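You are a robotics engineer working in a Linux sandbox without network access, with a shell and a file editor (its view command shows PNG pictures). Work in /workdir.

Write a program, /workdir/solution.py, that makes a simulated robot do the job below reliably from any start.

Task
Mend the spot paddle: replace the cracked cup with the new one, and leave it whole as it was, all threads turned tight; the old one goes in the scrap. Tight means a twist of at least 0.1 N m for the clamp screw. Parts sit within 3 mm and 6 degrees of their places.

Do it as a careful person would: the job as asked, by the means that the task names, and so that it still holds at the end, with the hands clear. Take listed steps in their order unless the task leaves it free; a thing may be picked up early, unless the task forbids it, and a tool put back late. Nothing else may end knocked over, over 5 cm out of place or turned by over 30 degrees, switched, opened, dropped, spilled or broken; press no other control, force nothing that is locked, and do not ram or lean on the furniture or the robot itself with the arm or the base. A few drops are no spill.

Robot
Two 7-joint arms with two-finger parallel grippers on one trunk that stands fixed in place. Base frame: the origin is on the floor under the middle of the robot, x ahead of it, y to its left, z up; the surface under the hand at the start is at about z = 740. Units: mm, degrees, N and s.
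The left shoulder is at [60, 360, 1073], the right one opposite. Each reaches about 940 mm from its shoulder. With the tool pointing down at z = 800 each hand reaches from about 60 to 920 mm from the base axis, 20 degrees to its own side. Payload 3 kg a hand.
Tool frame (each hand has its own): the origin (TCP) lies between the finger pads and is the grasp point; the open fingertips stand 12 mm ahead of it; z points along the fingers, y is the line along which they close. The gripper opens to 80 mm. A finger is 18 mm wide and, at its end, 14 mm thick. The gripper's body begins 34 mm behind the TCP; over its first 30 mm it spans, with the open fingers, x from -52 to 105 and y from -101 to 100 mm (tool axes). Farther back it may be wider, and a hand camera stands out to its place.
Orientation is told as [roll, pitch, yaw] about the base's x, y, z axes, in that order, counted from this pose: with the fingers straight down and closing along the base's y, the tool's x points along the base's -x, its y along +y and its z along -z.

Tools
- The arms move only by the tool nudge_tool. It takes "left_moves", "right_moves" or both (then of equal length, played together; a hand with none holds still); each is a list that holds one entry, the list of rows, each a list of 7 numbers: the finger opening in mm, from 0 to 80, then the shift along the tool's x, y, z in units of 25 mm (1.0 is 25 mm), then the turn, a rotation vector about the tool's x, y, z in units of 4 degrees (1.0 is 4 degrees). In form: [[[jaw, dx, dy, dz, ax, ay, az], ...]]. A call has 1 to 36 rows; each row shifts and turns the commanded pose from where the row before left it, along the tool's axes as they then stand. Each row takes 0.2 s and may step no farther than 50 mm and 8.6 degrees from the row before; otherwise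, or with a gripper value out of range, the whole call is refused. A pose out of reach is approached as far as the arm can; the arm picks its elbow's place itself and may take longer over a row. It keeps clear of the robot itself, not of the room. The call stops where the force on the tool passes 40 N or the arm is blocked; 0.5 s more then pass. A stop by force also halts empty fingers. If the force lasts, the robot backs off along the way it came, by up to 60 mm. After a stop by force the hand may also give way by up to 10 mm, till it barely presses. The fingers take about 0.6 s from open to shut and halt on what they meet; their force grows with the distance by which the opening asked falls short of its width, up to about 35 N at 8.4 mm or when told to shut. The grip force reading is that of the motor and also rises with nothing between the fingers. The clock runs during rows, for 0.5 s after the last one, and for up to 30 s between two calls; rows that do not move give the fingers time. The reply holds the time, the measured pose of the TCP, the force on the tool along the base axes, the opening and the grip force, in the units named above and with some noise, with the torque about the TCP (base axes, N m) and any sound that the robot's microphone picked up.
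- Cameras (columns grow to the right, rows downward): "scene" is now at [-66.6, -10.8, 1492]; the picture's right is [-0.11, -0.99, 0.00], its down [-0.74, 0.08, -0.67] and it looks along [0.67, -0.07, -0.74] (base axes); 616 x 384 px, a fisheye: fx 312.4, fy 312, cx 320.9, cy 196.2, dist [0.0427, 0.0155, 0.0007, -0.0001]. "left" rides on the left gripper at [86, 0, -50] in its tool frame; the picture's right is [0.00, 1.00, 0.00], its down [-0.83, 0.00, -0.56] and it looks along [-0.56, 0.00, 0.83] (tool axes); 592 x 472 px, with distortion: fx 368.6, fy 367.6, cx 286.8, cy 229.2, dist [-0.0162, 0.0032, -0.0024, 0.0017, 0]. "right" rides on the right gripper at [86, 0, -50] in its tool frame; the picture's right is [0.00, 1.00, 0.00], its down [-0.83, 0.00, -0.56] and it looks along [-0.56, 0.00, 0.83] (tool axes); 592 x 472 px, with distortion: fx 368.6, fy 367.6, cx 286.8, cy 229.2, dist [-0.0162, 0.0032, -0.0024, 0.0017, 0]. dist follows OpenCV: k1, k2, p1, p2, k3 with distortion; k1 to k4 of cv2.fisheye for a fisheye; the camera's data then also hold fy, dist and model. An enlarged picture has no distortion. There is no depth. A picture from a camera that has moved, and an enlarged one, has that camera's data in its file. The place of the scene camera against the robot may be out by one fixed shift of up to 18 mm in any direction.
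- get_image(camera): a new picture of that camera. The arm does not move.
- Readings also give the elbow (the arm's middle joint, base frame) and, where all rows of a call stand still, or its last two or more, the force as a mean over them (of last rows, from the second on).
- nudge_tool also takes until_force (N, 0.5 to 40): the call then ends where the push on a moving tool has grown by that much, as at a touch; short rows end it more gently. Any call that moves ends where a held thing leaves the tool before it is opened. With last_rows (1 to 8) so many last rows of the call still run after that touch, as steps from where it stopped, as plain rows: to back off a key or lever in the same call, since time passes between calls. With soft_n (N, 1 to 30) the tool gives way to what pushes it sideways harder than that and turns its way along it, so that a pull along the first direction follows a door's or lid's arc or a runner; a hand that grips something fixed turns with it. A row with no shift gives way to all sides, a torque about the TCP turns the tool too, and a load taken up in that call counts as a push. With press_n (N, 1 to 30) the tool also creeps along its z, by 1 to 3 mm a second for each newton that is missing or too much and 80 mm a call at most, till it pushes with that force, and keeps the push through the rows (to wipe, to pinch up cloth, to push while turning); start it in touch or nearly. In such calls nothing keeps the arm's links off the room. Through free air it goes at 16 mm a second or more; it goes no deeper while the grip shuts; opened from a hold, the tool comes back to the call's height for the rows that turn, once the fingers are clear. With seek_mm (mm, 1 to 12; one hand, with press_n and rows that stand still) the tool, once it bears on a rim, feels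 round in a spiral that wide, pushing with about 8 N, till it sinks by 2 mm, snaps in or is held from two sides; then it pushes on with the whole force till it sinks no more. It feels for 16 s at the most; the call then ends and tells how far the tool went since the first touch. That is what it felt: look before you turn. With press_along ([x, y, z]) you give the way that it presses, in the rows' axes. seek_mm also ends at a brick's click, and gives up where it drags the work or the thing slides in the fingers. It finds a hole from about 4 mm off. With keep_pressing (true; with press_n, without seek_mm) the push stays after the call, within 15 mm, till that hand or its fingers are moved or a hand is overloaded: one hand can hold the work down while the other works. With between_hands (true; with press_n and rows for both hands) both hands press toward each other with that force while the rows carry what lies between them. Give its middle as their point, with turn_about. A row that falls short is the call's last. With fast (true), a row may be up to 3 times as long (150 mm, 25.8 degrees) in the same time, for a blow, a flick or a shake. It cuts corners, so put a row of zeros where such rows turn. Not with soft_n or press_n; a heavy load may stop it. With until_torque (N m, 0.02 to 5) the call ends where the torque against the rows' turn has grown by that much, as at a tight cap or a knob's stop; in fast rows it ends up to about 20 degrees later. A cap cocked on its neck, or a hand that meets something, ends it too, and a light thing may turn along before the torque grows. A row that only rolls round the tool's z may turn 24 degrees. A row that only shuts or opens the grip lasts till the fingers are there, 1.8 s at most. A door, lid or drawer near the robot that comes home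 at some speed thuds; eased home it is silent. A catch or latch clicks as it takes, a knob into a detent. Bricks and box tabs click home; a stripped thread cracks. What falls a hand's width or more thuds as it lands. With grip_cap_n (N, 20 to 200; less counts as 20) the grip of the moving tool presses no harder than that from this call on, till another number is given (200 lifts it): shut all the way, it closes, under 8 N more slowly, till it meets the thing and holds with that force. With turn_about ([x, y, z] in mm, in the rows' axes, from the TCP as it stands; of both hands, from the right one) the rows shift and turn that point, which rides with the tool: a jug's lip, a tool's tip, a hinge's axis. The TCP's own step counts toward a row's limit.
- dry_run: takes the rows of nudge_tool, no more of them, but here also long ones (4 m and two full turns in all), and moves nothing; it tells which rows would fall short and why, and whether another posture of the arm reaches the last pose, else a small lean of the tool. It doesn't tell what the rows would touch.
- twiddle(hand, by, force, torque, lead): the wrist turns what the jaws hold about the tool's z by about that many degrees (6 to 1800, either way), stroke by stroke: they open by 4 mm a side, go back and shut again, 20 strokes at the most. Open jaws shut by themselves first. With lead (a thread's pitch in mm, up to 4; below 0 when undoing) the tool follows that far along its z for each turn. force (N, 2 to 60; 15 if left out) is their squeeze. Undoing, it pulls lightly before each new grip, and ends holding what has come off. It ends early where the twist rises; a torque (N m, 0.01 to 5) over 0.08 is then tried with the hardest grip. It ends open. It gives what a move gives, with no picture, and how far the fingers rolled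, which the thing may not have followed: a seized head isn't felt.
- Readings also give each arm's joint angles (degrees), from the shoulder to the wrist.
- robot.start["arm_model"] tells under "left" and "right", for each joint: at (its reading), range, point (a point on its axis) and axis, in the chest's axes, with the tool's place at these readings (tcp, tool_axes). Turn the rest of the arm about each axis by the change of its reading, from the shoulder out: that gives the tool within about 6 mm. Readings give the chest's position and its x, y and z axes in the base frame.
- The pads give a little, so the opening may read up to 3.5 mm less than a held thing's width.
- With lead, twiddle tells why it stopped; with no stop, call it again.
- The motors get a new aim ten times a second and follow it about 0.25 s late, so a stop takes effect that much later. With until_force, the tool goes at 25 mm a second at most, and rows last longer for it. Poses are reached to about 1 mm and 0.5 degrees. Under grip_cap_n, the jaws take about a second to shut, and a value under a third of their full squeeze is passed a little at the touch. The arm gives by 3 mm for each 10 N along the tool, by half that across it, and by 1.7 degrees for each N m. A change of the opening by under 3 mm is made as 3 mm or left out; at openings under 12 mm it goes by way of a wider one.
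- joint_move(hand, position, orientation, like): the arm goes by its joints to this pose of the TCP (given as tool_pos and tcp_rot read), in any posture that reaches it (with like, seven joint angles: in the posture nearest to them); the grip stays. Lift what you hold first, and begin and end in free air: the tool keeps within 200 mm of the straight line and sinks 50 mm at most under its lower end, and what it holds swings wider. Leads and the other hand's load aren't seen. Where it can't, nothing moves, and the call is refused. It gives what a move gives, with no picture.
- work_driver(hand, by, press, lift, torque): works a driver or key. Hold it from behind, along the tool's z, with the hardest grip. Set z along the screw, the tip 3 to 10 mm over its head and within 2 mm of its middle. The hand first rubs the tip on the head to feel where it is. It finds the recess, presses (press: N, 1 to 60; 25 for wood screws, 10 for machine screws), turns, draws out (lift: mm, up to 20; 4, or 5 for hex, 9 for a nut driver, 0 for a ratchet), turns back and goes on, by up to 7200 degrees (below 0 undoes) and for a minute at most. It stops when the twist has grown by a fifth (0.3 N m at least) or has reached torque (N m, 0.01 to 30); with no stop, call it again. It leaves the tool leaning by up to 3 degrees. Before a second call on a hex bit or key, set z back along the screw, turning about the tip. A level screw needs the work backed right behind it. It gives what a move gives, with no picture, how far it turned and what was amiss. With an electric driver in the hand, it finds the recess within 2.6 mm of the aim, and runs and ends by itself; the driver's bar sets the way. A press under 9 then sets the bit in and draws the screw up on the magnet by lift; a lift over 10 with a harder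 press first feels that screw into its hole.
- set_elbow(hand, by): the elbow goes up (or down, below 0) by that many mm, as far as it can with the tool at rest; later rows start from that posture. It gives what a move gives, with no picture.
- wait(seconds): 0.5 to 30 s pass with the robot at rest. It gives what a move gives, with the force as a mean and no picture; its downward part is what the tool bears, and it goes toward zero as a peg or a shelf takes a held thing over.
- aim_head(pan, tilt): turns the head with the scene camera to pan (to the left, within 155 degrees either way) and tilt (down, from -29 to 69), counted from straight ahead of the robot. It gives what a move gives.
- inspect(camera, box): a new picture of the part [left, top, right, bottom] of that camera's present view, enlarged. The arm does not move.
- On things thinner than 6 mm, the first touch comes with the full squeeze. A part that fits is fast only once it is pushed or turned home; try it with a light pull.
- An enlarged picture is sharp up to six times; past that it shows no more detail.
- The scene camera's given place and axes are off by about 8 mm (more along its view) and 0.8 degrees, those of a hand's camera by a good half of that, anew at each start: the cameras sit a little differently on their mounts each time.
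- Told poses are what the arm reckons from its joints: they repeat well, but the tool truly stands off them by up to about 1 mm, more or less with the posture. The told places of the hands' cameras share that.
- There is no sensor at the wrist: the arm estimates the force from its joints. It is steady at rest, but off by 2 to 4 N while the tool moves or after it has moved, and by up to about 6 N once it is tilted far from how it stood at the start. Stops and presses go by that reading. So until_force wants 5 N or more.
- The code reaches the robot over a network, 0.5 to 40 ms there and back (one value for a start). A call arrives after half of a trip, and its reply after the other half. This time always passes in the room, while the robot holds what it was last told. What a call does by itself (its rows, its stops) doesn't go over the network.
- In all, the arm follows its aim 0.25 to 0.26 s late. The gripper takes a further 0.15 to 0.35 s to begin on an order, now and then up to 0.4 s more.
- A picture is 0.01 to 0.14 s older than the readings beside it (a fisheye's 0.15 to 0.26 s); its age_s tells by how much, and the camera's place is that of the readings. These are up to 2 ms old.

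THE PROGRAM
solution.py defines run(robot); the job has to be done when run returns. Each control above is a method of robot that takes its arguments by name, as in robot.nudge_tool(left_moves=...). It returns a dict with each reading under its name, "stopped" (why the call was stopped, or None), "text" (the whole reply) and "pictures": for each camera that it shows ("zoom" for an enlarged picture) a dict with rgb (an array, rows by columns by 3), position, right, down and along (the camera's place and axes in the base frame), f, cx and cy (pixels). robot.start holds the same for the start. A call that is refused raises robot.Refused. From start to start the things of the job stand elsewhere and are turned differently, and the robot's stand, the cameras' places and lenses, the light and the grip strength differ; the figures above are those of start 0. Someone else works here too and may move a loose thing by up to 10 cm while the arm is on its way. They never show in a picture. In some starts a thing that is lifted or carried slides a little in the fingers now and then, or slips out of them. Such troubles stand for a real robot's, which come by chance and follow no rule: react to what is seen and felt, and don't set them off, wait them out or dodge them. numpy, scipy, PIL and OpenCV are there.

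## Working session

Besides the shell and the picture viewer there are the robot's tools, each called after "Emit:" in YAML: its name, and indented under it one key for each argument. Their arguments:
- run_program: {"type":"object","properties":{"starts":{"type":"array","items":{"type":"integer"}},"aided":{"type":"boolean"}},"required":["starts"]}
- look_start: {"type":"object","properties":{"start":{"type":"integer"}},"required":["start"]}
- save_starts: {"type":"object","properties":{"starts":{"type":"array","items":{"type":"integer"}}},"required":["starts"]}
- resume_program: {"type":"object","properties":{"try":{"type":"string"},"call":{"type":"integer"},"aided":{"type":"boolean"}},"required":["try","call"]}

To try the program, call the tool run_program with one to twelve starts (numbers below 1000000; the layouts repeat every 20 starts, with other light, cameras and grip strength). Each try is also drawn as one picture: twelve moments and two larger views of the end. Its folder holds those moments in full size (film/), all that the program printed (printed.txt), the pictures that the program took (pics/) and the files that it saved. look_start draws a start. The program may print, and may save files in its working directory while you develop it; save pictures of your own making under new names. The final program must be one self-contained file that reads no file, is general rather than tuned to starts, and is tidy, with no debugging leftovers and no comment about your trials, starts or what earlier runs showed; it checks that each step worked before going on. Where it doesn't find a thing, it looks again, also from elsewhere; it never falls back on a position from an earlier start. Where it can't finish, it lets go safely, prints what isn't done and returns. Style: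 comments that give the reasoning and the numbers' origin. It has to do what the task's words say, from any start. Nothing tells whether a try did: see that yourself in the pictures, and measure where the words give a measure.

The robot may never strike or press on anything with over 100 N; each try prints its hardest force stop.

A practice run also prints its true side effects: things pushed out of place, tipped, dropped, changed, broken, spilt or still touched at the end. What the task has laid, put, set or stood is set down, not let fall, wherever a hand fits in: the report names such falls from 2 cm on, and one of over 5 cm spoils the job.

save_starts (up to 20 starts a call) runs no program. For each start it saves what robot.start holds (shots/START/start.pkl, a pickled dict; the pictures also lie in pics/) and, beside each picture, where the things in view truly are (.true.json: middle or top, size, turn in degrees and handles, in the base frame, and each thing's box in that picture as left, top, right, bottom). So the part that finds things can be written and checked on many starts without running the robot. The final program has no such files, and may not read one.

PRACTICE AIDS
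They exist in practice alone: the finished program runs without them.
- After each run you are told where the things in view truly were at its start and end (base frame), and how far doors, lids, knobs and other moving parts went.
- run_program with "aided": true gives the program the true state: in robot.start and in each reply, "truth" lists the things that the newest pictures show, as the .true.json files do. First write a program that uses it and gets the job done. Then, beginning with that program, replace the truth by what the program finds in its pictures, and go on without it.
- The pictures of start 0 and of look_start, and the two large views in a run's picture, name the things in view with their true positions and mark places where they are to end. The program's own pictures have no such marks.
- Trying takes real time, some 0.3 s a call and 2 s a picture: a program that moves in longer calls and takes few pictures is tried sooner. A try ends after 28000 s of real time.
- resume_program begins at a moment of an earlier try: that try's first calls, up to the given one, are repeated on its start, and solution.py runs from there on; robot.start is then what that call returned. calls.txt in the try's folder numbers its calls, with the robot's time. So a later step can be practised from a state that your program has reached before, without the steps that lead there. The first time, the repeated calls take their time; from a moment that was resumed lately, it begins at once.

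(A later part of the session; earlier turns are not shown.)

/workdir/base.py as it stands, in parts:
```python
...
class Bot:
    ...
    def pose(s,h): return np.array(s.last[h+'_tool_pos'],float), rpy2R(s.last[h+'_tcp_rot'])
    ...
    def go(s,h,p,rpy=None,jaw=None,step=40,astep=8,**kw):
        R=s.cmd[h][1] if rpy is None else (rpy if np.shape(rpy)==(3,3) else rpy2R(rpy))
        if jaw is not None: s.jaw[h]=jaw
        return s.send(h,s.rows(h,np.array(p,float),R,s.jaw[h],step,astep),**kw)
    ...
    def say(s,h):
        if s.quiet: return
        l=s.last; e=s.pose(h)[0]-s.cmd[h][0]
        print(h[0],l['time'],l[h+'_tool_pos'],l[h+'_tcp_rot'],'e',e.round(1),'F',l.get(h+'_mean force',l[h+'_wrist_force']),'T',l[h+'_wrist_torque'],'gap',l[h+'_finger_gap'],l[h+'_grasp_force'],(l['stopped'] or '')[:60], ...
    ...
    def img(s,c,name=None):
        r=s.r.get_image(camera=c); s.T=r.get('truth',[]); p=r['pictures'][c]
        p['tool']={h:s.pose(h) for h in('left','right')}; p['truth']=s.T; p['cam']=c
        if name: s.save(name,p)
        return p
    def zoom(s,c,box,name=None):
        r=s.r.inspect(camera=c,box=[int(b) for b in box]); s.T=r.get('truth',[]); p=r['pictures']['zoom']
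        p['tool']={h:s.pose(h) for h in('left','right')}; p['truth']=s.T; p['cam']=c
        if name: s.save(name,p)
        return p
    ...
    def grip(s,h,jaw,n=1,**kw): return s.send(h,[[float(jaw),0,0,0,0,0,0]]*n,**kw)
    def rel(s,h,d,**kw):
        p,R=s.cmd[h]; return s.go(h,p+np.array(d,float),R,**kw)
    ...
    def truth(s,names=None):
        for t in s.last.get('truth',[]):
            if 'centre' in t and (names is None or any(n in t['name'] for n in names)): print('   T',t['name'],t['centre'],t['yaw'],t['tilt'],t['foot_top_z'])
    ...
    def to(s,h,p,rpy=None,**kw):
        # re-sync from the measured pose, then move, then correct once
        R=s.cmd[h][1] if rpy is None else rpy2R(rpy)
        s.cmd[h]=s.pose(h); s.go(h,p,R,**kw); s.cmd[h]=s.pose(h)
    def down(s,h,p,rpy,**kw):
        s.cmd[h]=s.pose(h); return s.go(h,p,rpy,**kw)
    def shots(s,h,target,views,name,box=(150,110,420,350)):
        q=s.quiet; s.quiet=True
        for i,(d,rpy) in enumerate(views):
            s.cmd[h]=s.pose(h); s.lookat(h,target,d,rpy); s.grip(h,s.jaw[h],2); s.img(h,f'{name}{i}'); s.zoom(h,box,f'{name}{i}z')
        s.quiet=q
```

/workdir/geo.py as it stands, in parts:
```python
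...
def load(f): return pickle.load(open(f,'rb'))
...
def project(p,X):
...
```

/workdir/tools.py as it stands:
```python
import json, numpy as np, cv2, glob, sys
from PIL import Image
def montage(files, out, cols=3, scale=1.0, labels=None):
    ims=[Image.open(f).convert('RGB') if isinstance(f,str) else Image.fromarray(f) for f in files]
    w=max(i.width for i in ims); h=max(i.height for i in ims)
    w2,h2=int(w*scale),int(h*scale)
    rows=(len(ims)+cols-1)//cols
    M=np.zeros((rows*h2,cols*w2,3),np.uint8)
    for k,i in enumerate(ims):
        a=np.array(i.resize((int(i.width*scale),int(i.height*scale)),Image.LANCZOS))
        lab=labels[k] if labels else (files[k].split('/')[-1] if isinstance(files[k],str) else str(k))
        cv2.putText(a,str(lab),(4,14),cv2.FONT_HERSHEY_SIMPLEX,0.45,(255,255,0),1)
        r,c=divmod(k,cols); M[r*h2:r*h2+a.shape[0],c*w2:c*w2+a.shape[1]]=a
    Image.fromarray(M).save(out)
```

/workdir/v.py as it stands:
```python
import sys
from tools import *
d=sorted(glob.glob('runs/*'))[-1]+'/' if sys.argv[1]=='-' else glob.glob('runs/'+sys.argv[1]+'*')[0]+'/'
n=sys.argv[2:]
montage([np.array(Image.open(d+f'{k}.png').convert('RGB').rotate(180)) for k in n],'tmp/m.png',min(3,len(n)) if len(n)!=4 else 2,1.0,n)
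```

Emit:
resume_program:
  try: "011_start0"
  call: 424
  aided: true

```text
start 0: the program ran to its end; ended at 665 s after 74 calls; force stops 0; side effects: none; picture: runs/016_start0/film.png
truly, at the start (base frame, mm): new cup middle [595.0, 250.0, 765.0], turned -90.0 degrees; clamp bar middle [455.0, 50.0, 801.0], turned -90.0 degrees; screw cover middle [455.0, 50.0, 813.0], turned -90.0 degrees; cracked cup middle [414.0, 50.0, 783.0], turned -90.0 degrees; scrap top [575.0, -90.0, 752.0], turned -90.0 degrees; red scrap tray middle [575.0, -90.0, 760.0], turned -90.0 degrees; cross screwdriver middle [435.0, -208.0, 763.0], turned 0.0 degrees; spot paddle leaflet middle [786.0, 60.0, 873.0], turned -86.0 degrees; spot paddle board middle [485.0, 50.0, 756.0], turned -90.0 degrees; paddle carrier middle [427.0, 50.0, 780.0], turned -90.0 degrees; grey sorting bin middle [950.0, -345.0, 767.0], turned -90.0 degrees
truly, at the end (base frame, mm): new cup middle [414.0, 50.0, 783.0], turned -90.0 degrees; rubber pad strip middle [455.0, 50.0, 794.0], turned -90.0 degrees; clamp bar middle [455.0, 50.0, 801.0], turned -90.0 degrees; clamp screw middle [455.0, 86.0, 797.0], turned 89.0 degrees; screw cover middle [483.0, 238.0, 762.0], turned -90.0 degrees; cracked cup middle [575.0, -90.0, 769.0], turned -90.0 degrees; scrap top [575.0, -90.0, 752.0], turned -90.0 degrees; paddle carrier middle [427.0, 50.0, 780.0], turned -90.0 degrees; spot paddle board middle [485.0, 50.0, 756.0], turned -90.0 degrees; red scrap tray middle [575.0, -90.0, 760.0], turned -90.0 degrees; cross screwdriver middle [435.0, -208.0, 763.0], turned 0.0 degrees; spot paddle leaflet middle [786.0, 60.0, 873.0], turned -86.0 degrees
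r 584.1 [455.1, 85.3, 818.3] [0.2, -0.3, 129.8] e [0. 0. 0.] F [-0.5, -0.5, 6.0] T [-0.16, 0.19, -0.23] gap 17.5 0.0  
r 584.9 [454.7, 84.0, 834.8] [0.3, -0.3, 129.6] e [-0.4 -1.3 -3.5] F [-0.5, -2.2, -1.8] T [0.27, 0.13, -0.13] gap 17.7 0.0  
r 585.6 [455.1, 86.7, 840.6] [-0.1, 0.1, 130.1] e [0.1 0.7 0.6] F [0.5, 1.7, -2.3] T [-0.12, 0.18, -0.09] gap 17.7 0.1  
r 587.0 [454.9, 86.7, 824.8] [-0.1, 0.0, 130.2] e [-0.1  0.7 -0.2] F [0.4, 1.1, -0.5] T [-0.14, 0.29, 0.05] gap 17.7 0.0  
r 588.1 [454.9, 85.4, 818.5] [0.0, 0.0, 129.6] e [-0.1 -0.6 -0.5] F [0.2, 1.1, -0.3] T [-0.17, 0.0, -0.03] gap 17.7 0.0  
20 held -0.01 rise -0.03 gap 9.7 [454.8, 85.3, 818.4] [0.0, 0.4, 0.1] 109.6 screw 30.0 -90.0
20 held -0.06 rise 0.03 gap 9.7 [454.7, 85.4, 818.4] [0.8, 2.5, -0.7] 89.5 screw 10.0 -90.0
20 held -0.03 rise -0.03 gap 9.7 [454.7, 85.4, 818.5] [-0.3, 0.5, -0.2] 69.5 screw -10.0 -90.0
20 held 0.04 rise 0.0 gap 8.9 [455.1, 85.9, 819.3] [-3.7, 1.9, 0.2] 49.7 screw -20.0 -90.0
20 held 0.02 rise 0.13 gap 8.9 [455.1, 85.1, 819.2] [-0.8, -0.5, -1.1] 109.6 screw -36.0 -90.0
20 held -0.03 rise -0.1 gap 9.1 [454.9, 85.3, 819.2] [-3.5, -0.4, -1.3] 89.6 screw -37.0 -90.0
20 held 0.18 rise 0.2 gap 9.5 [454.8, 85.6, 818.3] [-3.6, 1.0, -0.5] 69.5 screw -37.0 -90.0
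20 held 0.04 rise 0.14 gap 9.7 [455.0, 86.1, 818.4] [-1.4, 3.4, -0.7] 49.8 screw -37.0 -90.0
80 held 0.05 rise 0.09 gap 9.5 [455.1, 86.4, 819.3] [-0.1, 4.8, -1.8] 49.6 screw -38.0 -90.0
80 held 0.01 rise 0.01 gap 9.5 [455.3, 86.3, 819.4] [-1.9, 4.6, -1.6] 49.4 screw -39.0 -90.0
80 held 0.01 rise -0.04 gap 9.7 [454.9, 86.0, 818.7] [-0.5, 2.8, -0.9] 49.5 screw -40.0 -90.0
80 held -0.09 rise -0.07 gap 9.5 [454.9, 86.3, 819.2] [0.1, 2.1, -0.5] 49.7 screw -41.0 -90.0
-20 held 0.08 rise -0.01 gap 8.9 [454.4, 85.1, 819.2] [-3.5, 0.8, -0.1] 69.9 screw -41.0 -90.0
-20 held -0.06 rise -0.02 gap 9.1 [454.9, 86.0, 819.3] [-3.7, 2.0, -0.6] 89.6 screw -31.0 -90.0
-20 held 0.06 rise 0.14 gap 9.1 [455.0, 85.5, 819.2] [-1.8, 1.7, -0.7] 109.9 screw -10.0 -90.0
-20 held 0.01 rise -0.07 gap 8.9 [455.2, 85.6, 819.3] [0.6, 2.1, -0.1] 129.6 screw 10.0 -90.0
-20 held -0.02 rise 0.1 gap 9.3 [454.9, 85.7, 819.3] [-4.2, 0.0, -1.7] 69.7 screw 30.0 -90.0
-20 held -0.01 rise -0.16 gap 9.7 [454.9, 85.9, 818.9] [-0.8, 0.4, -0.4] 89.7 screw 50.0 -90.0
-20 held 0.02 rise -0.08 gap 9.7 [454.8, 86.0, 818.9] [-3.9, 0.7, -0.5] 110.0 screw 70.0 -90.0
-20 held -0.04 rise 0.28 gap 9.7 [455.0, 85.8, 818.9] [-1.1, 1.8, -0.6] 129.7 screw 89.0 -90.0
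```

Emit:
resume_program:
  try: "003_start0"
  call: 38
  aided: true

```text
start 0: the program ran to its end; ended at 130 s after 74 calls; force stops 0; side effects: none; picture: runs/017_start0/film.png
truly, at the start (base frame, mm): new cup middle [595.0, 250.0, 765.0], turned -90.0 degrees; clamp bar middle [455.0, 50.0, 801.0], turned -90.0 degrees; screw cover middle [455.0, 50.0, 813.0], turned -90.0 degrees; cracked cup middle [414.0, 50.0, 783.0], turned -90.0 degrees; scrap top [575.0, -90.0, 752.0], turned -90.0 degrees; red scrap tray middle [575.0, -90.0, 760.0], turned -90.0 degrees; cross screwdriver middle [435.0, -208.0, 763.0], turned 0.0 degrees; spot paddle leaflet middle [786.0, 60.0, 873.0], turned -86.0 degrees; spot paddle board middle [485.0, 50.0, 756.0], turned -90.0 degrees; paddle carrier middle [427.0, 50.0, 780.0], turned -90.0 degrees; grey sorting bin middle [950.0, -345.0, 767.0], turned -90.0 degrees
truly, at the end (base frame, mm): new cup middle [595.0, 250.0, 765.0], turned -90.0 degrees; rubber pad strip middle [455.0, 50.0, 794.0], turned -90.0 degrees; clamp bar middle [455.0, 50.0, 801.0], turned -90.0 degrees; clamp screw middle [455.0, 86.0, 797.0], turned 4.0 degrees; clamp screw middle [455.0, 14.0, 796.0], turned -90.0 degrees; screw cover middle [483.0, 238.0, 762.0], turned -90.0 degrees; cracked cup middle [415.0, 50.0, 783.0], turned -90.0 degrees; scrap top [575.0, -90.0, 752.0], turned -90.0 degrees; paddle carrier middle [427.0, 50.0, 780.0], turned -90.0 degrees; spot paddle board middle [485.0, 50.0, 756.0], turned -90.0 degrees; red scrap tray middle [575.0, -90.0, 760.0], turned -90.0 degrees; cross screwdriver middle [435.0, -208.0, 763.0], turned 0.0 degrees; spot paddle leaflet middle [786.0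, 60.0, 873.0], turned -86.0 degrees
r 44.2 [527.7, 49.6, 898.7] [-0.3, -25.3, 179.7] e [0. 0. 0.] F [-0.5, 0.3, -2.4] T [0.0, -0.02, 0.01] gap 80.0 0.1  
l 45.1 [450.4, 400.1, 999.9] [-0.1, -0.2, 0.2] e [ 0.4  0.1 -0.1] F [1.1, 0.4, 0.2] T [0.11, -0.14, 0.01] gap 40.3 0.1  
r 47.1 [455.3, 85.0, 859.3] [-0.2, 0.4, 130.1] e [ 0.3 -1.  -0.7] F [-0.2, -0.8, -0.5] T [0.07, 0.12, -0.07] gap 18.1 0.0  
r 49.1 [453.5, 86.9, 825.6] [0.2, -0.1, 130.4] e [-1.5  0.9  0.6] F [0.0, 0.5, 0.2] T [-0.12, 0.07, 0.05] gap 18.1 0.1  
r 50.4 [455.6, 85.4, 819.0] [0.2, 0.0, 129.9] e [ 0.6 -0.6 -0. ] F [-1.1, 0.0, -0.1] T [-0.08, 0.07, -0.03] gap 18.1 0.0  
20 held -0.01 rise 0.02 gap 8.9 [455.3, 85.4, 819.2] [-0.6, 0.2, -0.4] 109.9 screw -90.0 -90.0
20 held 0.06 rise 0.06 gap 9.5 [455.0, 85.5, 819.6] [-0.6, -0.9, -0.3] 89.9 screw -91.0 -90.0
20 held 0.18 rise -0.14 gap 8.9 [454.8, 85.7, 819.6] [-2.1, -0.6, 0.5] 69.8 screw -91.0 -90.0
20 held 0.15 rise 0.15 gap 8.9 [454.8, 86.5, 819.2] [-3.0, 5.0, 0.4] 50.0 screw -95.0 -90.0
20 held 0.08 rise 0.07 gap 9.3 [455.0, 86.1, 818.4] [1.3, 1.4, -0.7] 109.9 screw -95.0 -90.0
20 held 0.01 rise 0.25 gap 9.3 [455.0, 86.6, 819.1] [-1.6, 2.3, 0.3] 89.9 screw -95.0 -90.0
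20 held 0.16 rise 0.03 gap 8.9 [454.8, 85.7, 819.1] [-2.5, -0.4, 0.5] 69.9 screw -95.0 -90.0
20 held 0.18 rise 0.22 gap 8.9 [454.8, 86.7, 819.2] [-4.5, 0.2, -0.1] 49.8 screw -95.0 -90.0
80 held 0.09 rise -0.1 gap 9.1 [455.1, 86.3, 819.2] [-1.3, 4.3, -0.5] 49.8 screw -95.0 -90.0
80 held 0.24 rise 0.09 gap 9.3 [454.5, 86.1, 818.4] [-4.3, 1.8, 0.7] 49.9 screw -96.0 -90.0
80 held -0.19 rise -0.05 gap 8.9 [454.9, 86.4, 819.4] [-2.4, 3.4, -0.6] 50.1 screw -97.0 -90.0
80 held 0.08 rise 0.0 gap 9.3 [454.8, 86.1, 818.4] [-3.7, 0.2, -0.4] 50.1 screw -97.0 -90.0
-20 held -0.08 rise -0.34 gap 9.1 [454.8, 86.2, 819.4] [-3.0, 4.2, -1.2] 69.9 screw -96.0 -90.0
-20 held -0.16 rise -0.09 gap 9.1 [454.9, 86.3, 819.4] [-2.9, -0.4, 0.7] 90.1 screw -96.0 -90.0
-20 held 0.0 rise -0.08 gap 9.1 [455.5, 85.3, 819.4] [-0.4, 0.3, 0.5] 109.9 screw -96.0 -90.0
-20 held 0.01 rise 0.09 gap 9.1 [455.9, 85.6, 819.2] [0.8, 1.2, -1.4] 130.0 screw -78.0 -90.0
-20 held -0.08 rise -0.1 gap 9.1 [455.2, 86.5, 819.1] [0.1, 4.1, 0.3] 70.0 screw -58.0 -90.0
-20 held -0.06 rise 0.03 gap 9.1 [455.2, 86.0, 819.1] [-0.8, 1.6, -0.4] 89.9 screw -37.0 -90.0
-20 held 0.0 rise -0.03 gap 9.1 [455.5, 85.8, 819.2] [1.1, -0.4, 1.2] 109.9 screw -17.0 -90.0
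-20 held 0.0 rise 0.01 gap 9.1 [455.7, 86.0, 819.4] [0.7, 0.6, -0.2] 129.9 screw 4.0 -90.0
```

```bash
cd /workdir; cat runs/016*/printed.txt runs/017*/printed.txt | cut -c1-200
```

```text
r 584.1 [455.1, 85.3, 818.3] [0.2, -0.3, 129.8] e [0. 0. 0.] F [-0.5, -0.5, 6.0] T [-0.16, 0.19, -0.23] gap 17.5 0.0  
r 584.9 [454.7, 84.0, 834.8] [0.3, -0.3, 129.6] e [-0.4 -1.3 -3.5] F [-0.5, -2.2, -1.8] T [0.27, 0.13, -0.13] gap 17.7 0.0  
r 585.6 [455.1, 86.7, 840.6] [-0.1, 0.1, 130.1] e [0.1 0.7 0.6] F [0.5, 1.7, -2.3] T [-0.12, 0.18, -0.09] gap 17.7 0.1  
r 587.0 [454.9, 86.7, 824.8] [-0.1, 0.0, 130.2] e [-0.1  0.7 -0.2] F [0.4, 1.1, -0.5] T [-0.14, 0.29, 0.05] gap 17.7 0.0  
r 588.1 [454.9, 85.4, 818.5] [0.0, 0.0, 129.6] e [-0.1 -0.6 -0.5] F [0.2, 1.1, -0.3] T [-0.17, 0.0, -0.03] gap 17.7 0.0  
20 held -0.01 rise -0.03 gap 9.7 [454.8, 85.3, 818.4] [0.0, 0.4, 0.1] 109.6 screw 30.0 -90.0
20 held -0.06 rise 0.03 gap 9.7 [454.7, 85.4, 818.4] [0.8, 2.5, -0.7] 89.5 screw 10.0 -90.0
20 held -0.03 rise -0.03 gap 9.7 [454.7, 85.4, 818.5] [-0.3, 0.5, -0.2] 69.5 screw -10.0 -90.0
20 held 0.04 rise 0.0 gap 8.9 [455.1, 85.9, 819.3] [-3.7, 1.9, 0.2] 49.7 screw -20.0 -90.0
20 held 0.02 rise 0.13 gap 8.9 [455.1, 85.1, 819.2] [-0.8, -0.5, -1.1] 109.6 screw -36.0 -90.0
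20 held -0.03 rise -0.1 gap 9.1 [454.9, 85.3, 819.2] [-3.5, -0.4, -1.3] 89.6 screw -37.0 -90.0
20 held 0.18 rise 0.2 gap 9.5 [454.8, 85.6, 818.3] [-3.6, 1.0, -0.5] 69.5 screw -37.0 -90.0
20 held 0.04 rise 0.14 gap 9.7 [455.0, 86.1, 818.4] [-1.4, 3.4, -0.7] 49.8 screw -37.0 -90.0
80 held 0.05 rise 0.09 gap 9.5 [455.1, 86.4, 819.3] [-0.1, 4.8, -1.8] 49.6 screw -38.0 -90.0
80 held 0.01 rise 0.01 gap 9.5 [455.3, 86.3, 819.4] [-1.9, 4.6, -1.6] 49.4 screw -39.0 -90.0
80 held 0.01 rise -0.04 gap 9.7 [454.9, 86.0, 818.7] [-0.5, 2.8, -0.9] 49.5 screw -40.0 -90.0
80 held -0.09 rise -0.07 gap 9.5 [454.9, 86.3, 819.2] [0.1, 2.1, -0.5] 49.7 screw -41.0 -90.0
-20 held 0.08 rise -0.01 gap 8.9 [454.4, 85.1, 819.2] [-3.5, 0.8, -0.1] 69.9 screw -41.0 -90.0
-20 held -0.06 rise -0.02 gap 9.1 [454.9, 86.0, 819.3] [-3.7, 2.0, -0.6] 89.6 screw -31.0 -90.0
-20 held 0.06 rise 0.14 gap 9.1 [455.0, 85.5, 819.2] [-1.8, 1.7, -0.7] 109.9 screw -10.0 -90.0
-20 held 0.01 rise -0.07 gap 8.9 [455.2, 85.6, 819.3] [0.6, 2.1, -0.1] 129.6 screw 10.0 -90.0
-20 held -0.02 rise 0.1 gap 9.3 [454.9, 85.7, 819.3] [-4.2, 0.0, -1.7] 69.7 screw 30.0 -90.0
-20 held -0.01 rise -0.16 gap 9.7 [454.9, 85.9, 818.9] [-0.8, 0.4, -0.4] 89.7 screw 50.0 -90.0
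-20 held 0.02 rise -0.08 gap 9.7 [454.8, 86.0, 818.9] [-3.9, 0.7, -0.5] 110.0 screw 70.0 -90.0
-20 held -0.04 rise 0.28 gap 9.7 [455.0, 85.8, 818.9] [-1.1, 1.8, -0.6] 129.7 screw 89.0 -90.0
r 44.2 [527.7, 49.6, 898.7] [-0.3, -25.3, 179.7] e [0. 0. 0.] F [-0.5, 0.3, -2.4] T [0.0, -0.02, 0.01] gap 80.0 0.1  
l 45.1 [450.4, 400.1, 999.9] [-0.1, -0.2, 0.2] e [ 0.4  0.1 -0.1] F [1.1, 0.4, 0.2] T [0.11, -0.14, 0.01] gap 40.3 0.1  
r 47.1 [455.3, 85.0, 859.3] [-0.2, 0.4, 130.1] e [ 0.3 -1.  -0.7] F [-0.2, -0.8, -0.5] T [0.07, 0.12, -0.07] gap 18.1 0.0  
r 49.1 [453.5, 86.9, 825.6] [0.2, -0.1, 130.4] e [-1.5  0.9  0.6] F [0.0, 0.5, 0.2] T [-0.12, 0.07, 0.05] gap 18.1 0.1  
r 50.4 [455.6, 85.4, 819.0] [0.2, 0.0, 129.9] e [ 0.6 -0.6 -0. ] F [-1.1, 0.0, -0.1] T [-0.08, 0.07, -0.03] gap 18.1 0.0  
20 held -0.01 rise 0.02 gap 8.9 [455.3, 85.4, 819.2] [-0.6, 0.2, -0.4] 109.9 screw -90.0 -90.0
20 held 0.06 rise 0.06 gap 9.5 [455.0, 85.5, 819.6] [-0.6, -0.9, -0.3] 89.9 screw -91.0 -90.0
20 held 0.18 rise -0.14 gap 8.9 [454.8, 85.7, 819.6] [-2.1, -0.6, 0.5] 69.8 screw -91.0 -90.0
20 held 0.15 rise 0.15 gap 8.9 [454.8, 86.5, 819.2] [-3.0, 5.0, 0.4] 50.0 screw -95.0 -90.0
20 held 0.08 rise 0.07 gap 9.3 [455.0, 86.1, 818.4] [1.3, 1.4, -0.7] 109.9 screw -95.0 -90.0
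20 held 0.01 rise 0.25 gap 9.3 [455.0, 86.6, 819.1] [-1.6, 2.3, 0.3] 89.9 screw -95.0 -90.0
20 held 0.16 rise 0.03 gap 8.9 [454.8, 85.7, 819.1] [-2.5, -0.4, 0.5] 69.9 screw -95.0 -90.0
20 held 0.18 rise 0.22 gap 8.9 [454.8, 86.7, 819.2] [-4.5, 0.2, -0.1] 49.8 screw -95.0 -90.0
80 held 0.09 rise -0.1 gap 9.1 [455.1, 86.3, 819.2] [-1.3, 4.3, -0.5] 49.8 screw -95.0 -90.0
80 held 0.24 rise 0.09 gap 9.3 [454.5, 86.1, 818.4] [-4.3, 1.8, 0.7] 49.9 screw -96.0 -90.0
80 held -0.19 rise -0.05 gap 8.9 [454.9, 86.4, 819.4] [-2.4, 3.4, -0.6] 50.1 screw -97.0 -90.0
80 held 0.08 rise 0.0 gap 9.3 [454.8, 86.1, 818.4] [-3.7, 0.2, -0.4] 50.1 screw -97.0 -90.0
-20 held -0.08 rise -0.34 gap 9.1 [454.8, 86.2, 819.4] [-3.0, 4.2, -1.2] 69.9 screw -96.0 -90.0
-20 held -0.16 rise -0.09 gap 9.1 [454.9, 86.3, 819.4] [-2.9, -0.4, 0.7] 90.1 screw -96.0 -90.0
-20 held 0.0 rise -0.08 gap 9.1 [455.5, 85.3, 819.4] [-0.4, 0.3, 0.5] 109.9 screw -96.0 -90.0
-20 held 0.01 rise 0.09 gap 9.1 [455.9, 85.6, 819.2] [0.8, 1.2, -1.4] 130.0 screw -78.0 -90.0
-20 held -0.08 rise -0.1 gap 9.1 [455.2, 86.5, 819.1] [0.1, 4.1, 0.3] 70.0 screw -58.0 -90.0
-20 held -0.06 rise 0.03 gap 9.1 [455.2, 86.0, 819.1] [-0.8, 1.6, -0.4] 89.9 screw -37.0 -90.0
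-20 held 0.0 rise -0.03 gap 9.1 [455.5, 85.8, 819.2] [1.1, -0.4, 1.2] 109.9 screw -17.0 -90.0
-20 held 0.0 rise 0.01 gap 9.1 [455.7, 86.0, 819.4] [0.7, 0.6, -0.2] 129.9 screw 4.0 -90.0
```

```bash
cd /workdir; python3 -c "
import json
for i in (0,1,2,5,7):
    T=json.load(open(f'shots/{i}/pics/000_scene.true.json'))
    T=T if isinstance(T,list) else T.get('things',T)
    for t in T:
        if 'driver' in str(t) or (i==0): print(i,str(t)[:420])
"; python3 -c "
from geo import *
p=load('runs/009_start0/old0.pkl'); print(p['truth'][0]); print([t for t in p['truth'] if 'driver' in t['name']])"
```

```text
0 {'name': 'new cup', 'centre': [595.0, 250.0, 765.0], 'size': [100.0, 105.0, 34.0], 'yaw': -90.0, 'tilt': 0, 'foot_top_z': [748.0, 782.0], 'box': [204, 189, 235, 222]}
0 {'name': 'clamp bar', 'centre': [455.0, 50.0, 801.0], 'size': [100.0, 22.0, 9.0], 'yaw': -90.0, 'tilt': 0, 'foot_top_z': [797.0, 806.0], 'box': [262, 229, 299, 234]}
0 {'name': 'screw cover', 'centre': [455.0, 50.0, 813.0], 'size': [100.0, 22.0, 12.0], 'yaw': -90.0, 'tilt': 0, 'foot_top_z': [807.0, 819.0], 'box': [262, 220, 299, 232]}
0 {'name': 'cracked cup', 'centre': [414.0, 50.0, 783.0], 'size': [100.0, 105.0, 34.0], 'yaw': -90.0, 'tilt': 0, 'foot_top_z': [766.0, 800.0], 'box': [263, 232, 299, 265]}
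0 {'name': 'scrap', 'top': [575.0, -90.0, 752.0], 'size': [128.0, 128.0], 'yaw': -90.0}
0 {'name': 'red scrap tray', 'centre': [575.0, -90.0, 760.0], 'size': [140.0, 140.0, 25.0], 'yaw': -90.0, 'tilt': 0, 'foot_top_z': [748.0, 773.0], 'box': [301, 182, 350, 223]}
0 {'name': 'cross screwdriver', 'centre': [435.0, -208.0, 763.0], 'size': [204.0, 34.0, 31.0], 'yaw': 0.0, 'tilt': 0, 'foot_top_z': [748.0, 779.0], 'handles': [[379.0, -208.0, 763.0]], 'box': [363, 209, 384, 266]}
0 {'name': 'spot paddle leaflet', 'centre': [786.0, 60.0, 873.0], 'size': [420.0, 193.0, 265.0], 'yaw': -86.0, 'tilt': 0, 'foot_top_z': [740.0, 1005.0], 'box': [208, 87, 339, 191]}
0 {'name': 'spot paddle board', 'centre': [485.0, 50.0, 756.0], 'size': [580.0, 340.0, 33.0], 'yaw': -90.0, 'tilt': 0, 'foot_top_z': [740.0, 773.0], 'box': [177, 184, 391, 292]}
0 {'name': 'paddle carrier', 'centre': [427.0, 50.0, 780.0], 'size': [140.0, 150.0, 63.0], 'yaw': -90.0, 'tilt': 0, 'foot_top_z': [748.0, 811.0], 'box': [256, 224, 309, 273]}
0 {'name': 'grey sorting bin', 'centre': [950.0, -345.0, 767.0], 'size': [130.0, 200.0, 55.0], 'yaw': -90.0, 'tilt': 0, 'foot_top_z': [740.0, 795.0], 'box': [356, 117, 400, 147]}
1 {'name': 'cross screwdriver', 'centre': [485.0, -308.0, 763.0], 'size': [204.0, 34.0, 31.0], 'yaw': 0.0, 'tilt': 0, 'foot_top_z': [748.0, 779.0], 'handles': [[429.0, -308.0, 763.0]], 'box': [299, 281, 332, 327]}
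2 {'name': 'cross screwdriver', 'centre': [535.0, -208.0, 763.0], 'size': [204.0, 34.0, 31.0], 'yaw': 0.0, 'tilt': 0, 'foot_top_z': [748.0, 779.0], 'handles': [[479.0, -208.0, 763.0]], 'box': [393, 157, 407, 207]}
5 {'name': 'cross screwdriver', 'centre': [385.0, -308.0, 763.0], 'size': [204.0, 34.0, 31.0], 'yaw': 0.0, 'tilt': 0, 'foot_top_z': [748.0, 779.0], 'handles': [[329.0, -308.0, 763.0]], 'box': [426, 192, 448, 254]}
7 {'name': 'cross screwdriver', 'centre': [435.0, -258.0, 763.0], 'size': [204.0, 34.0, 31.0], 'yaw': 0.0, 'tilt': 0, 'foot_top_z': [748.0, 779.0], 'handles': [[379.0, -258.0, 763.0]], 'box': [377, 178, 400, 233]}
{'name': 'new cup', 'centre': [594.0, 250.0, 765.0], 'size': [100.0, 105.0, 34.0], 'yaw': -90.0, 'tilt': 0, 'foot_top_z': [748.0, 782.0]}
[{'name': 'cross screwdriver', 'centre': [435.0, -208.0, 763.0], 'size': [204.0, 34.0, 31.0], 'yaw': 0.0, 'tilt': 0, 'foot_top_z': [748.0, 779.0], 'handles': [[379.0, -208.0, 763.0]]}]
```

```bash
cd /workdir; cat > ex.py <<'EOF'
def run(robot):
    b=Bot(robot); h='right'
    b.to('left',[450,400,1000],[0,0,0]); b.say(h)
    b.to(h,[420,-208,900],[0,0,180],jaw=50)
    b.shots(h,[420,-208,763],[(220,[0,-30,180]),(200,[0,0,180])],'d',box=(150,90,440,380))
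    b.to(h,[398,-208,830],[0,0,180]); b.img(h,'d2'); b.down(h,[398,-208,780],[0,0,180],step=10); b.down(h,[398,-208,764],[0,0,180],step=3); b.img(h,'d3'); b.grip(h,0); b.img(h,'d4'); b.truth(['driver'])
    b.rel(h,[0,0,200],step=15); print(b.last['right_joint angles'])
    b.to(h,[420,-208,980],[0,0,120]); b.to(h,[420,-208,980],[0,0,60]); print(b.last['right_joint angles'])
    R=np.array([[0,0,-1.],[-np.sin(np.radians(60)),np.cos(np.radians(60)),0],[np.cos(np.radians(60)),np.sin(np.radians(60)),0]]).T
    b.cmd[h]=b.pose(h); b.go(h,[480,-80,950],R); print(b.last['right_joint angles']); b.img('scene','s1'); b.truth(['driver'])
    b.to('left',[480,-80,1060],[0,0,60],jaw=50); b.img('left','l1'); b.truth(['driver'])
    b.down('left',[480,-80,1002],[0,0,60],step=5); b.img('left','l2'); b.img('right','r2'); b.img('scene','s2')
EOF
cat base.py ex.py > solution.py
```

```text
(no output)
```

Emit:
resume_program:
  try: "003_start0"
  call: 38
  aided: true

```text
start 0: the program ran to its end; ended at 77 s after 28 calls; force stops 0; side effects: spotp driver is still touched; picture: runs/018_start0/film.png
truly, at the start (base frame, mm): new cup middle [595.0, 250.0, 765.0], turned -90.0 degrees; clamp bar middle [455.0, 50.0, 801.0], turned -90.0 degrees; screw cover middle [455.0, 50.0, 813.0], turned -90.0 degrees; cracked cup middle [414.0, 50.0, 783.0], turned -90.0 degrees; scrap top [575.0, -90.0, 752.0], turned -90.0 degrees; red scrap tray middle [575.0, -90.0, 760.0], turned -90.0 degrees; cross screwdriver middle [435.0, -208.0, 763.0], turned 0.0 degrees; spot paddle leaflet middle [786.0, 60.0, 873.0], turned -86.0 degrees; spot paddle board middle [485.0, 50.0, 756.0], turned -90.0 degrees; paddle carrier middle [427.0, 50.0, 780.0], turned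 -90.0 degrees; grey sorting bin middle [950.0, -345.0, 767.0], turned -90.0 degrees
truly, at the end (base frame, mm): new cup middle [595.0, 250.0, 765.0], turned -90.0 degrees; clamp bar middle [455.0, 50.0, 801.0], turned -90.0 degrees; clamp screw middle [455.0, 86.0, 796.0], turned -90.0 degrees; screw cover middle [483.0, 239.0, 762.0], turned -90.0 degrees; cracked cup middle [415.0, 50.0, 783.0], turned -90.0 degrees; cross screwdriver middle [481.0, -80.0, 912.0], turned 39.0 degrees; red scrap tray middle [575.0, -90.0, 760.0], turned -90.0 degrees; paddle carrier middle [427.0, 50.0, 780.0], turned -90.0 degrees; spot paddle board middle [485.0, 50.0, 756.0], turned -90.0 degrees; spot paddle leaflet middle [786.0, 60.0, 873.0], turned -86.0 degrees
l 45.1 [450.2, 400.0, 999.8] [-0.1, -0.2, 0.2] e [ 0.2  0.  -0.2] F [1.0, 0.7, -0.2] T [0.11, -0.15, 0.01] gap 40.3 0.1  
r 45.1 [527.8, 49.5, 898.6] [-0.4, -25.3, 179.6] e [ 0.1 -0.1 -0.1] F [-2.1, 0.4, -3.3] T [-0.01, -0.13, 0.03] gap 80.0 0.1  
r 47.2 [421.9, -208.9, 900.9] [0.3, 0.3, -179.5] e [ 1.9 -0.9  0.9] F [-0.7, -0.1, -1.6] T [0.0, 0.03, -0.12] gap 50.0 0.0  
r 53.7 [397.7, -207.9, 830.4] [0.1, -0.1, -179.9] e [-0.3  0.1  0.4] F [0.2, -1.0, -1.3] T [0.11, 0.19, -0.03] gap 50.0 0.2  
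r 55.6 [398.9, -207.9, 780.0] [0.1, -0.1, 179.6] e [ 0.9  0.1 -0. ] F [-0.9, -0.3, 0.8] T [-0.03, 0.06, -0.04] gap 50.0 0.1  
r 57.4 [397.2, -207.8, 763.7] [-0.4, -0.1, -179.9] e [-0.8  0.2 -0.3] F [0.0, 0.4, -1.2] T [-0.06, 0.0, 0.09] gap 50.0 0.0  
r 59.2 [397.0, -208.0, 763.7] [-0.3, 0.2, -180.0] e [-1.  -0.  -0.3] F [-0.11, -0.2, 0.03] T [0.0, 0.12, 0.06] gap 31.4 35.0  
   T cross screwdriver [435.0, -208.0, 763.0] 0.0 0 [748.0, 779.0]
r 62.8 [396.8, -208.3, 964.6] [0.0, 0.1, -179.9] e [-1.2 -0.3  0.6] F [-0.7, -0.5, -2.0] T [-0.03, 0.16, -0.23] gap 31.4 35.5  
[-24.3, -32.8, 51.7, 157.1, 33.8, 49.8, -181.0]
r 64.9 [419.9, -208.4, 979.1] [-0.1, 0.0, 120.3] e [-0.1 -0.4 -0.9] F [-0.4, -0.5, -2.3] T [0.06, 0.12, -0.1] gap 31.4 35.2  
r 67.1 [420.2, -208.0, 979.5] [0.0, -0.2, 59.8] e [ 0.2 -0.  -0.5] F [-0.7, -0.7, -1.9] T [0.06, 0.01, -0.19] gap 31.4 34.5  
[-46.0, -49.7, 68.0, 150.3, 51.4, 65.1, -75.5]
r 70.1 [479.8, -79.7, 950.3] [60.3, -90.0, -0.6] e [-0.2  0.3  0.3] F [-1.3, 5.2, 2.2] T [-0.26, 0.14, -0.48] gap 31.4 35.0  
[-50.2, 21.7, 67.2, 152.4, 132.5, 62.8, -180.3]
   T cross screwdriver [480.0, -80.0, 912.0] 47.0 90 [810.0, 1014.0]
l 73.5 [480.3, -80.0, 1059.1] [0.1, -0.1, 60.1] e [ 0.3  0.  -0.9] F [-0.4, 0.7, 1.6] T [-0.13, -0.2, 0.05] gap 50.4 0.1  
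   T cross screwdriver [481.0, -80.0, 912.0] 42.0 90 [810.0, 1014.0]
l 76.7 [479.6, -79.8, 1001.5] [0.1, -0.1, 60.1] e [-0.4  0.2 -0.5] F [0.2, 0.0, 1.3] T [0.22, -0.01, -0.03] gap 50.4 0.0
```

```bash
cd /workdir; python3 v.py - d0 d0z d1 d3 l1 l2; tail -3 $(ls -d runs/* | tail -1)/calls.txt
```

```text
64 76.7 s get_image
65 76.9 s get_image
66 77.0 s get_image
```

View /workdir/tmp/m.png

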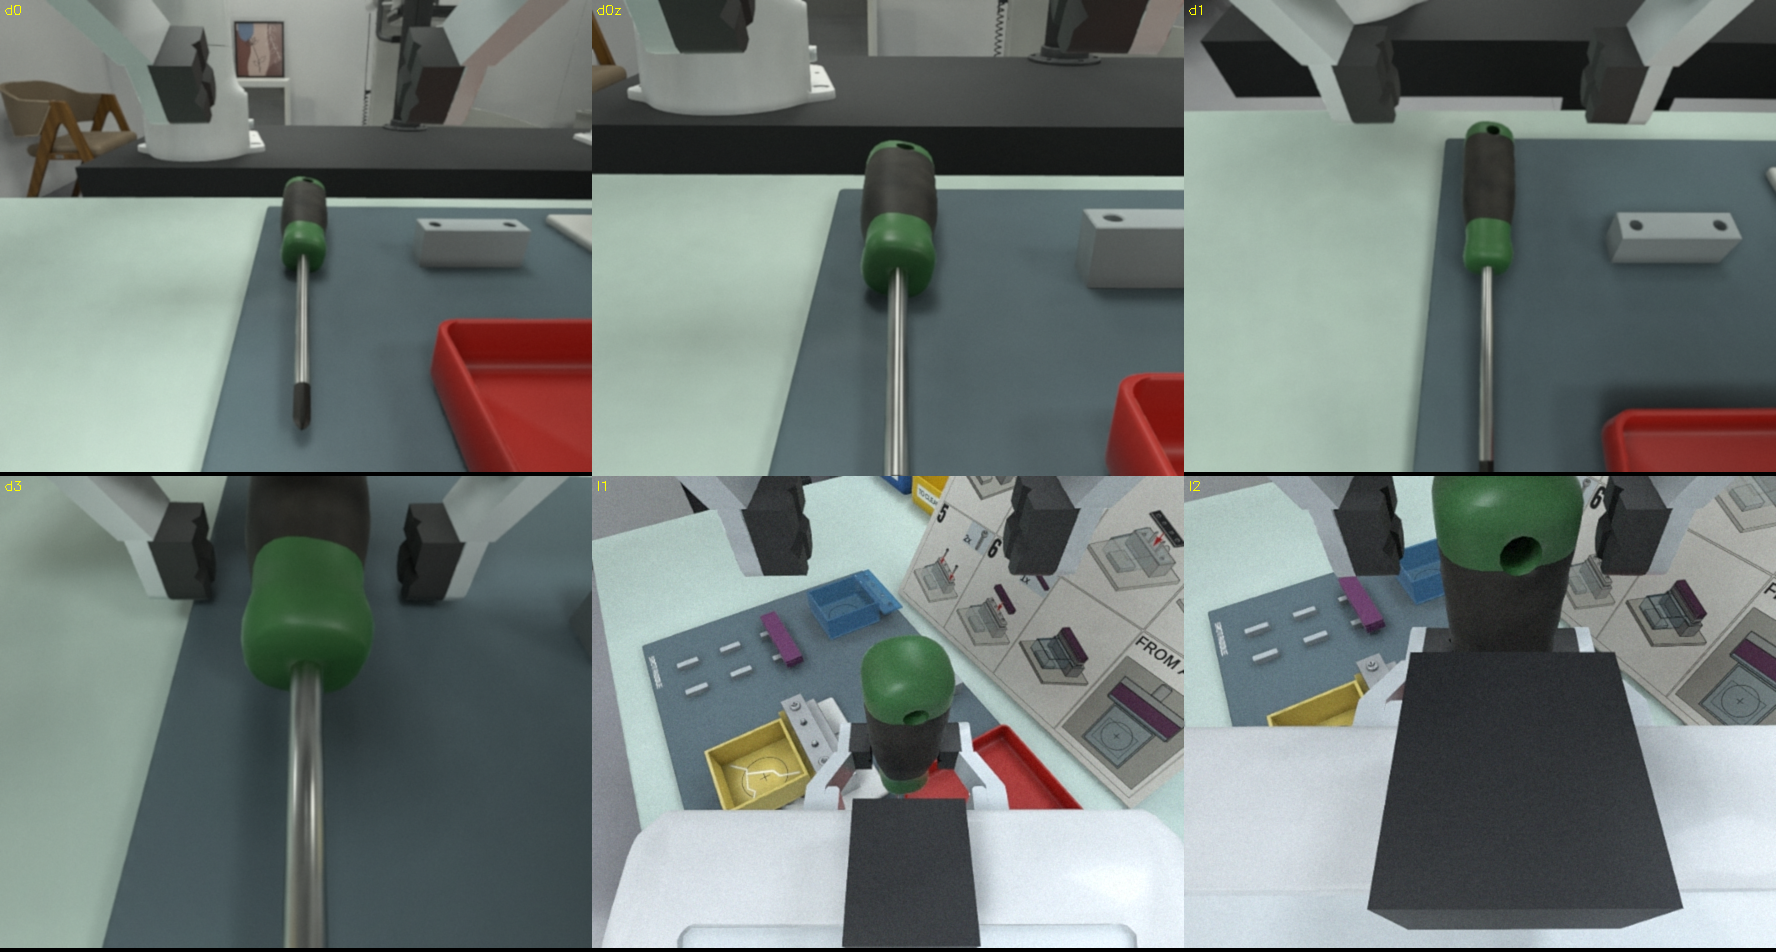

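```bash
cd /workdir; cat > ex.py <<'EOF'
def run(robot):
    b=Bot(robot); h='left'
    b.jaw['right']=0
    b.grip(h,0); b.truth(['driver']); b.grip('right',60); b.truth(['driver'])
    p,R=b.pose('right'); b.go('right',p-100*R[:,2]); b.img(h,'h0'); b.truth(['driver'])
    b.rel(h,[0,0,50]); b.to('right',[450,-400,1000],[0,0,0])
    b.to(h,[455,86,1030],[0,0,0]); b.down(h,[455,86,1010],[0,0,0],step=4); b.grip(h,0,2); b.img(h,'h1'); b.zoom(h,(230,100,350,196),'h1z'); b.truth(['driver','clamp screw'])
    def rep(l): print({k:v for k,v in l.items() if not k.startswith(('left_','right_','chest','head','text','truth','pictures','left j','right j'))}); b.say(h); b.truth(['driver','clamp screw','carrier'])
    b.last=robot.work_driver(hand=h,by=30,press=10,lift=4,torque=0.2); rep(b.last)
    b.img(h,'h2'); b.zoom(h,(230,100,350,196),'h2z')
EOF
cat base.py ex.py > solution.py
```

```text
(no output)
```

Emit:
resume_program:
  try: "018_start0"
  call: 66
  aided: true

```text
start 0: the program ran to its end; ended at 155 s after 14 calls; force stops 0; side effects: spotp driver is still touched; picture: runs/019_start0/film.png
truly, at the start (base frame, mm): new cup middle [595.0, 250.0, 765.0], turned -90.0 degrees; clamp bar middle [455.0, 50.0, 801.0], turned -90.0 degrees; screw cover middle [455.0, 50.0, 813.0], turned -90.0 degrees; cracked cup middle [414.0, 50.0, 783.0], turned -90.0 degrees; scrap top [575.0, -90.0, 752.0], turned -90.0 degrees; red scrap tray middle [575.0, -90.0, 760.0], turned -90.0 degrees; cross screwdriver middle [435.0, -208.0, 763.0], turned 0.0 degrees; spot paddle leaflet middle [786.0, 60.0, 873.0], turned -86.0 degrees; spot paddle board middle [485.0, 50.0, 756.0], turned -90.0 degrees; paddle carrier middle [427.0, 50.0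, 780.0], turned -90.0 degrees; grey sorting bin middle [950.0, -345.0, 767.0], turned -90.0 degrees
truly, at the end (base frame, mm): new cup middle [594.0, 250.0, 765.0], turned -90.0 degrees; rubber pad strip middle [455.0, 50.0, 794.0], turned -90.0 degrees; clamp bar middle [455.0, 50.0, 801.0], turned -90.0 degrees; clamp screw middle [455.0, 86.0, 796.0], turned -90.0 degrees; screw cover middle [483.0, 239.0, 762.0], turned -90.0 degrees; cracked cup middle [415.0, 50.0, 783.0], turned -90.0 degrees; scrap top [575.0, -90.0, 752.0], turned -90.0 degrees; cross screwdriver middle [464.0, 90.0, 909.0], turned 86.0 degrees; paddle carrier middle [427.0, 50.0, 780.0], turned -90.0 degrees; spot paddle board middle [485.0, 50.0, 756.0], turned -90.0 degrees; red scrap tray middle [575.0, -90.0, 760.0], turned -90.0 degrees; spot paddle leaflet middle [786.0, 60.0, 873.0], turned -86.0 degrees
l 78.7 [480.1, -80.5, 1002.5] [-0.1, 0.3, 59.8] e [ 0.6 -0.7  1.1] F [0.35, -0.68, 2.02] T [0.25, 0.01, 0.0] gap 27.2 34.6  
   T cross screwdriver [481.0, -80.0, 912.0] -11.0 90 [810.0, 1014.0]
r 80.5 [480.0, -80.1, 950.9] [24.9, -89.9, 34.8] e [0.  0.  0.8] F [-1.3, 5.08, 1.75] T [-0.22, 0.3, -0.35] gap 60.2 0.0  
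   T cross screwdriver [479.0, -80.0, 910.0] 111.0 90 [808.0, 1012.0]
r 81.9 [430.0, -166.6, 951.7] [28.9, -89.9, 30.8] e [ 0.5 -0.2  0.6] F [-0.6, 5.8, 4.2] T [-0.34, 0.32, -0.3] gap 60.2 0.0  
   T cross screwdriver [479.0, -80.0, 910.0] 111.0 90 [808.0, 1012.0]
l 83.0 [479.9, -79.7, 1051.4] [-0.1, 0.3, 59.8] e [0.4 0.1 0. ] F [0.2, 0.0, -2.0] T [0.22, -0.06, -0.12] gap 24.3 33.9  
r 86.3 [450.6, -400.4, 999.9] [0.0, 0.0, 0.1] e [ 0.6 -0.4 -0.1] F [-0.1, 1.6, -0.1] T [-0.22, 0.24, -0.04] gap 60.2 0.1  
l 88.5 [455.3, 86.3, 1030.3] [0.5, 0.0, 0.3] e [0.3 0.3 0.3] F [0.8, -1.1, -2.2] T [0.01, -0.11, -0.07] gap 24.3 34.7  
l 90.2 [454.6, 85.3, 1010.5] [0.0, 0.1, -0.2] e [-0.4 -0.7  0.5] F [0.2, -1.1, -0.7] T [0.04, -0.13, -0.01] gap 24.3 34.6  
l 91.1 [454.5, 85.4, 1010.1] [0.0, 0.0, -0.2] e [-0.5 -0.6  0.1] F [-0.03, -0.89, -0.07] T [-0.01, -0.16, -0.04] gap 24.3 35.0  
   T clamp screw [455.0, 86.0, 796.0] -90.0 0 [783.0, 810.0]
   T clamp screw [455.0, 14.0, 796.0] -90.0 0 [783.0, 810.0]
   T cross screwdriver [454.0, 86.0, 919.0] 46.0 90 [817.0, 1021.0]
{'stopped': 'the bit has found no recess', 'time': 154.5, 'turned': 0.0}
l 154.5 [463.8, 86.3, 999.7] [-0.5, 2.0, -93.0] e [  8.8   0.3 -10.3] F [0.68, -0.27, 2.62] T [0.01, -0.14, 0.01] gap 24.3 34.2 the bit has found no recess 
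   T clamp screw [455.0, 86.0, 796.0] -90.0 0 [783.0, 810.0]
   T clamp screw [455.0, 14.0, 796.0] -90.0 0 [783.0, 810.0]
   T cross screwdriver [464.0, 90.0, 909.0] 86.0 88 [806.0, 1011.0]
   T paddle carrier [427.0, 50.0, 780.0] -90.0 0 [748.0, 811.0]
```

```bash
cd /workdir; python3 v.py - h1 h1z h2z; tail -12 $(ls -d runs/* | tail -1)/calls.txt
```

```text
69 81.9 s nudge_tool
70 81.9 s get_image
71 83.0 s nudge_tool
72 86.3 s nudge_tool
73 88.5 s nudge_tool
74 90.2 s nudge_tool
75 91.1 s nudge_tool
76 91.2 s get_image
77 91.4 s inspect
78 154.5 s work_driver
79 154.5 s get_image
80 154.7 s inspect
```

View /workdir/tmp/m.png

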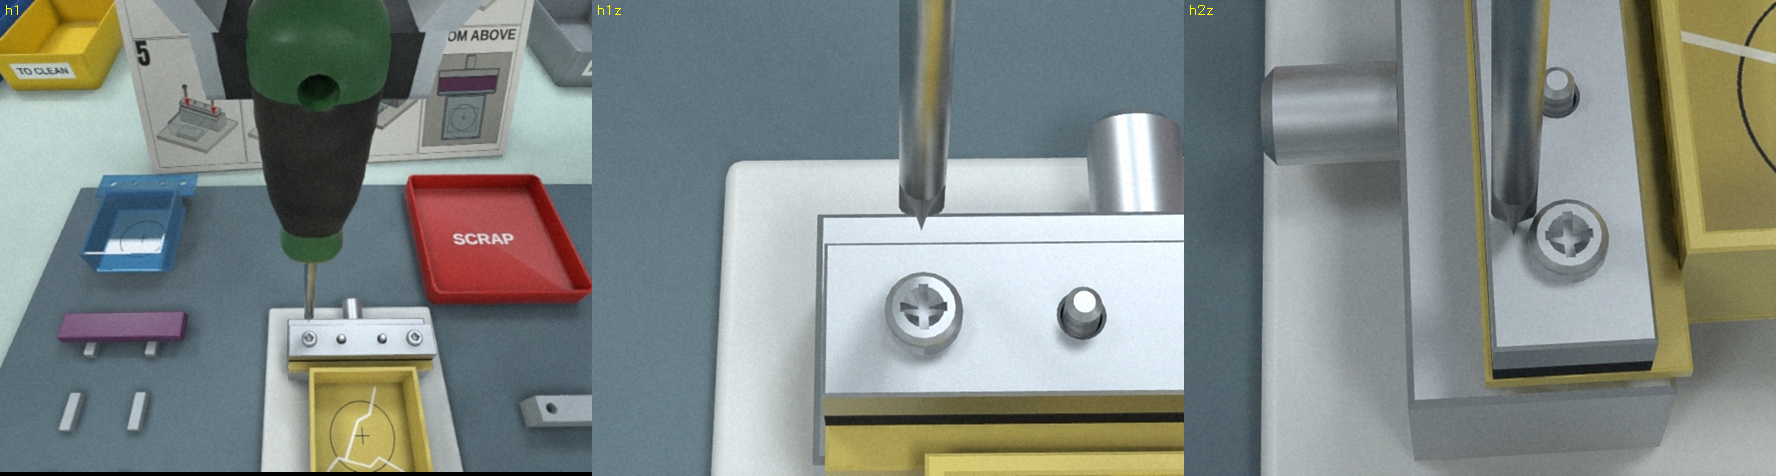

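```bash
cd /workdir; cat > m2.py <<'EOF'
from geo import *
from tools import montage
out=[]
def mark(f,P):
    p=load(f); im=np.array(p['rgb']).copy()
    for u in project(p,np.array(P,float)): cv2.circle(im,(int(u[0]),int(u[1])),3,(255,0,0),-1)
    out.append(im[::-1,::-1].copy()); print(p['position'],p['along'],p['tool'][p['cam']][0],[ (t['centre'],t['tilt'],t['foot_top_z'],t['size']) for t in p['truth'] if 'driver' in t['name']])
mark('runs/018_start0/d0.pkl',[(x,-208,763.5) for x in(333,425,437,487,512,537)])
mark('runs/018_start0/d1.pkl',[(x,-208,763.5) for x in(333,425,437,487,512,537)])
mark('runs/019_start0/h1.pkl',[(454,86,z) for z in(817,842,867,917,929)]+[(455,14,810)])
mark('runs/019_start0/h1z.pkl',[(454,86,z) for z in(817,842,867)]+[(455,64,811)])
montage(out,'tmp/m.png',2)
EOF
python3 m2.py
```

```text
[ 619.6 -208.1  857.8] [-0.9005  0.0026 -0.4349] [ 518.2 -207.9  857.7] [([435.0, -208.0, 763.0], 0, [748.0, 779.0], [204.0, 34.0, 31.0])]
[ 534.4 -207.6  928.3] [-0.5643 -0.001  -0.8256] [ 446.7 -207.4  878.3] [([435.0, -208.0, 763.0], 0, [748.0, 779.0], [204.0, 34.0, 31.0])]
[ 368.6   84.7 1060.8] [ 0.5614 -0.0016 -0.8276] [ 454.5   85.4 1010.1] [([454.0, 86.0, 919.0], 90, [817.0, 1021.0], [204.0, 34.0, 31.0])]
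[ 368.6   84.7 1060.8] [ 0.5614 -0.0016 -0.8275] [ 454.5   85.4 1010.1] [([454.0, 86.0, 919.0], 90, [817.0, 1021.0], [204.0, 34.0, 31.0])]
```

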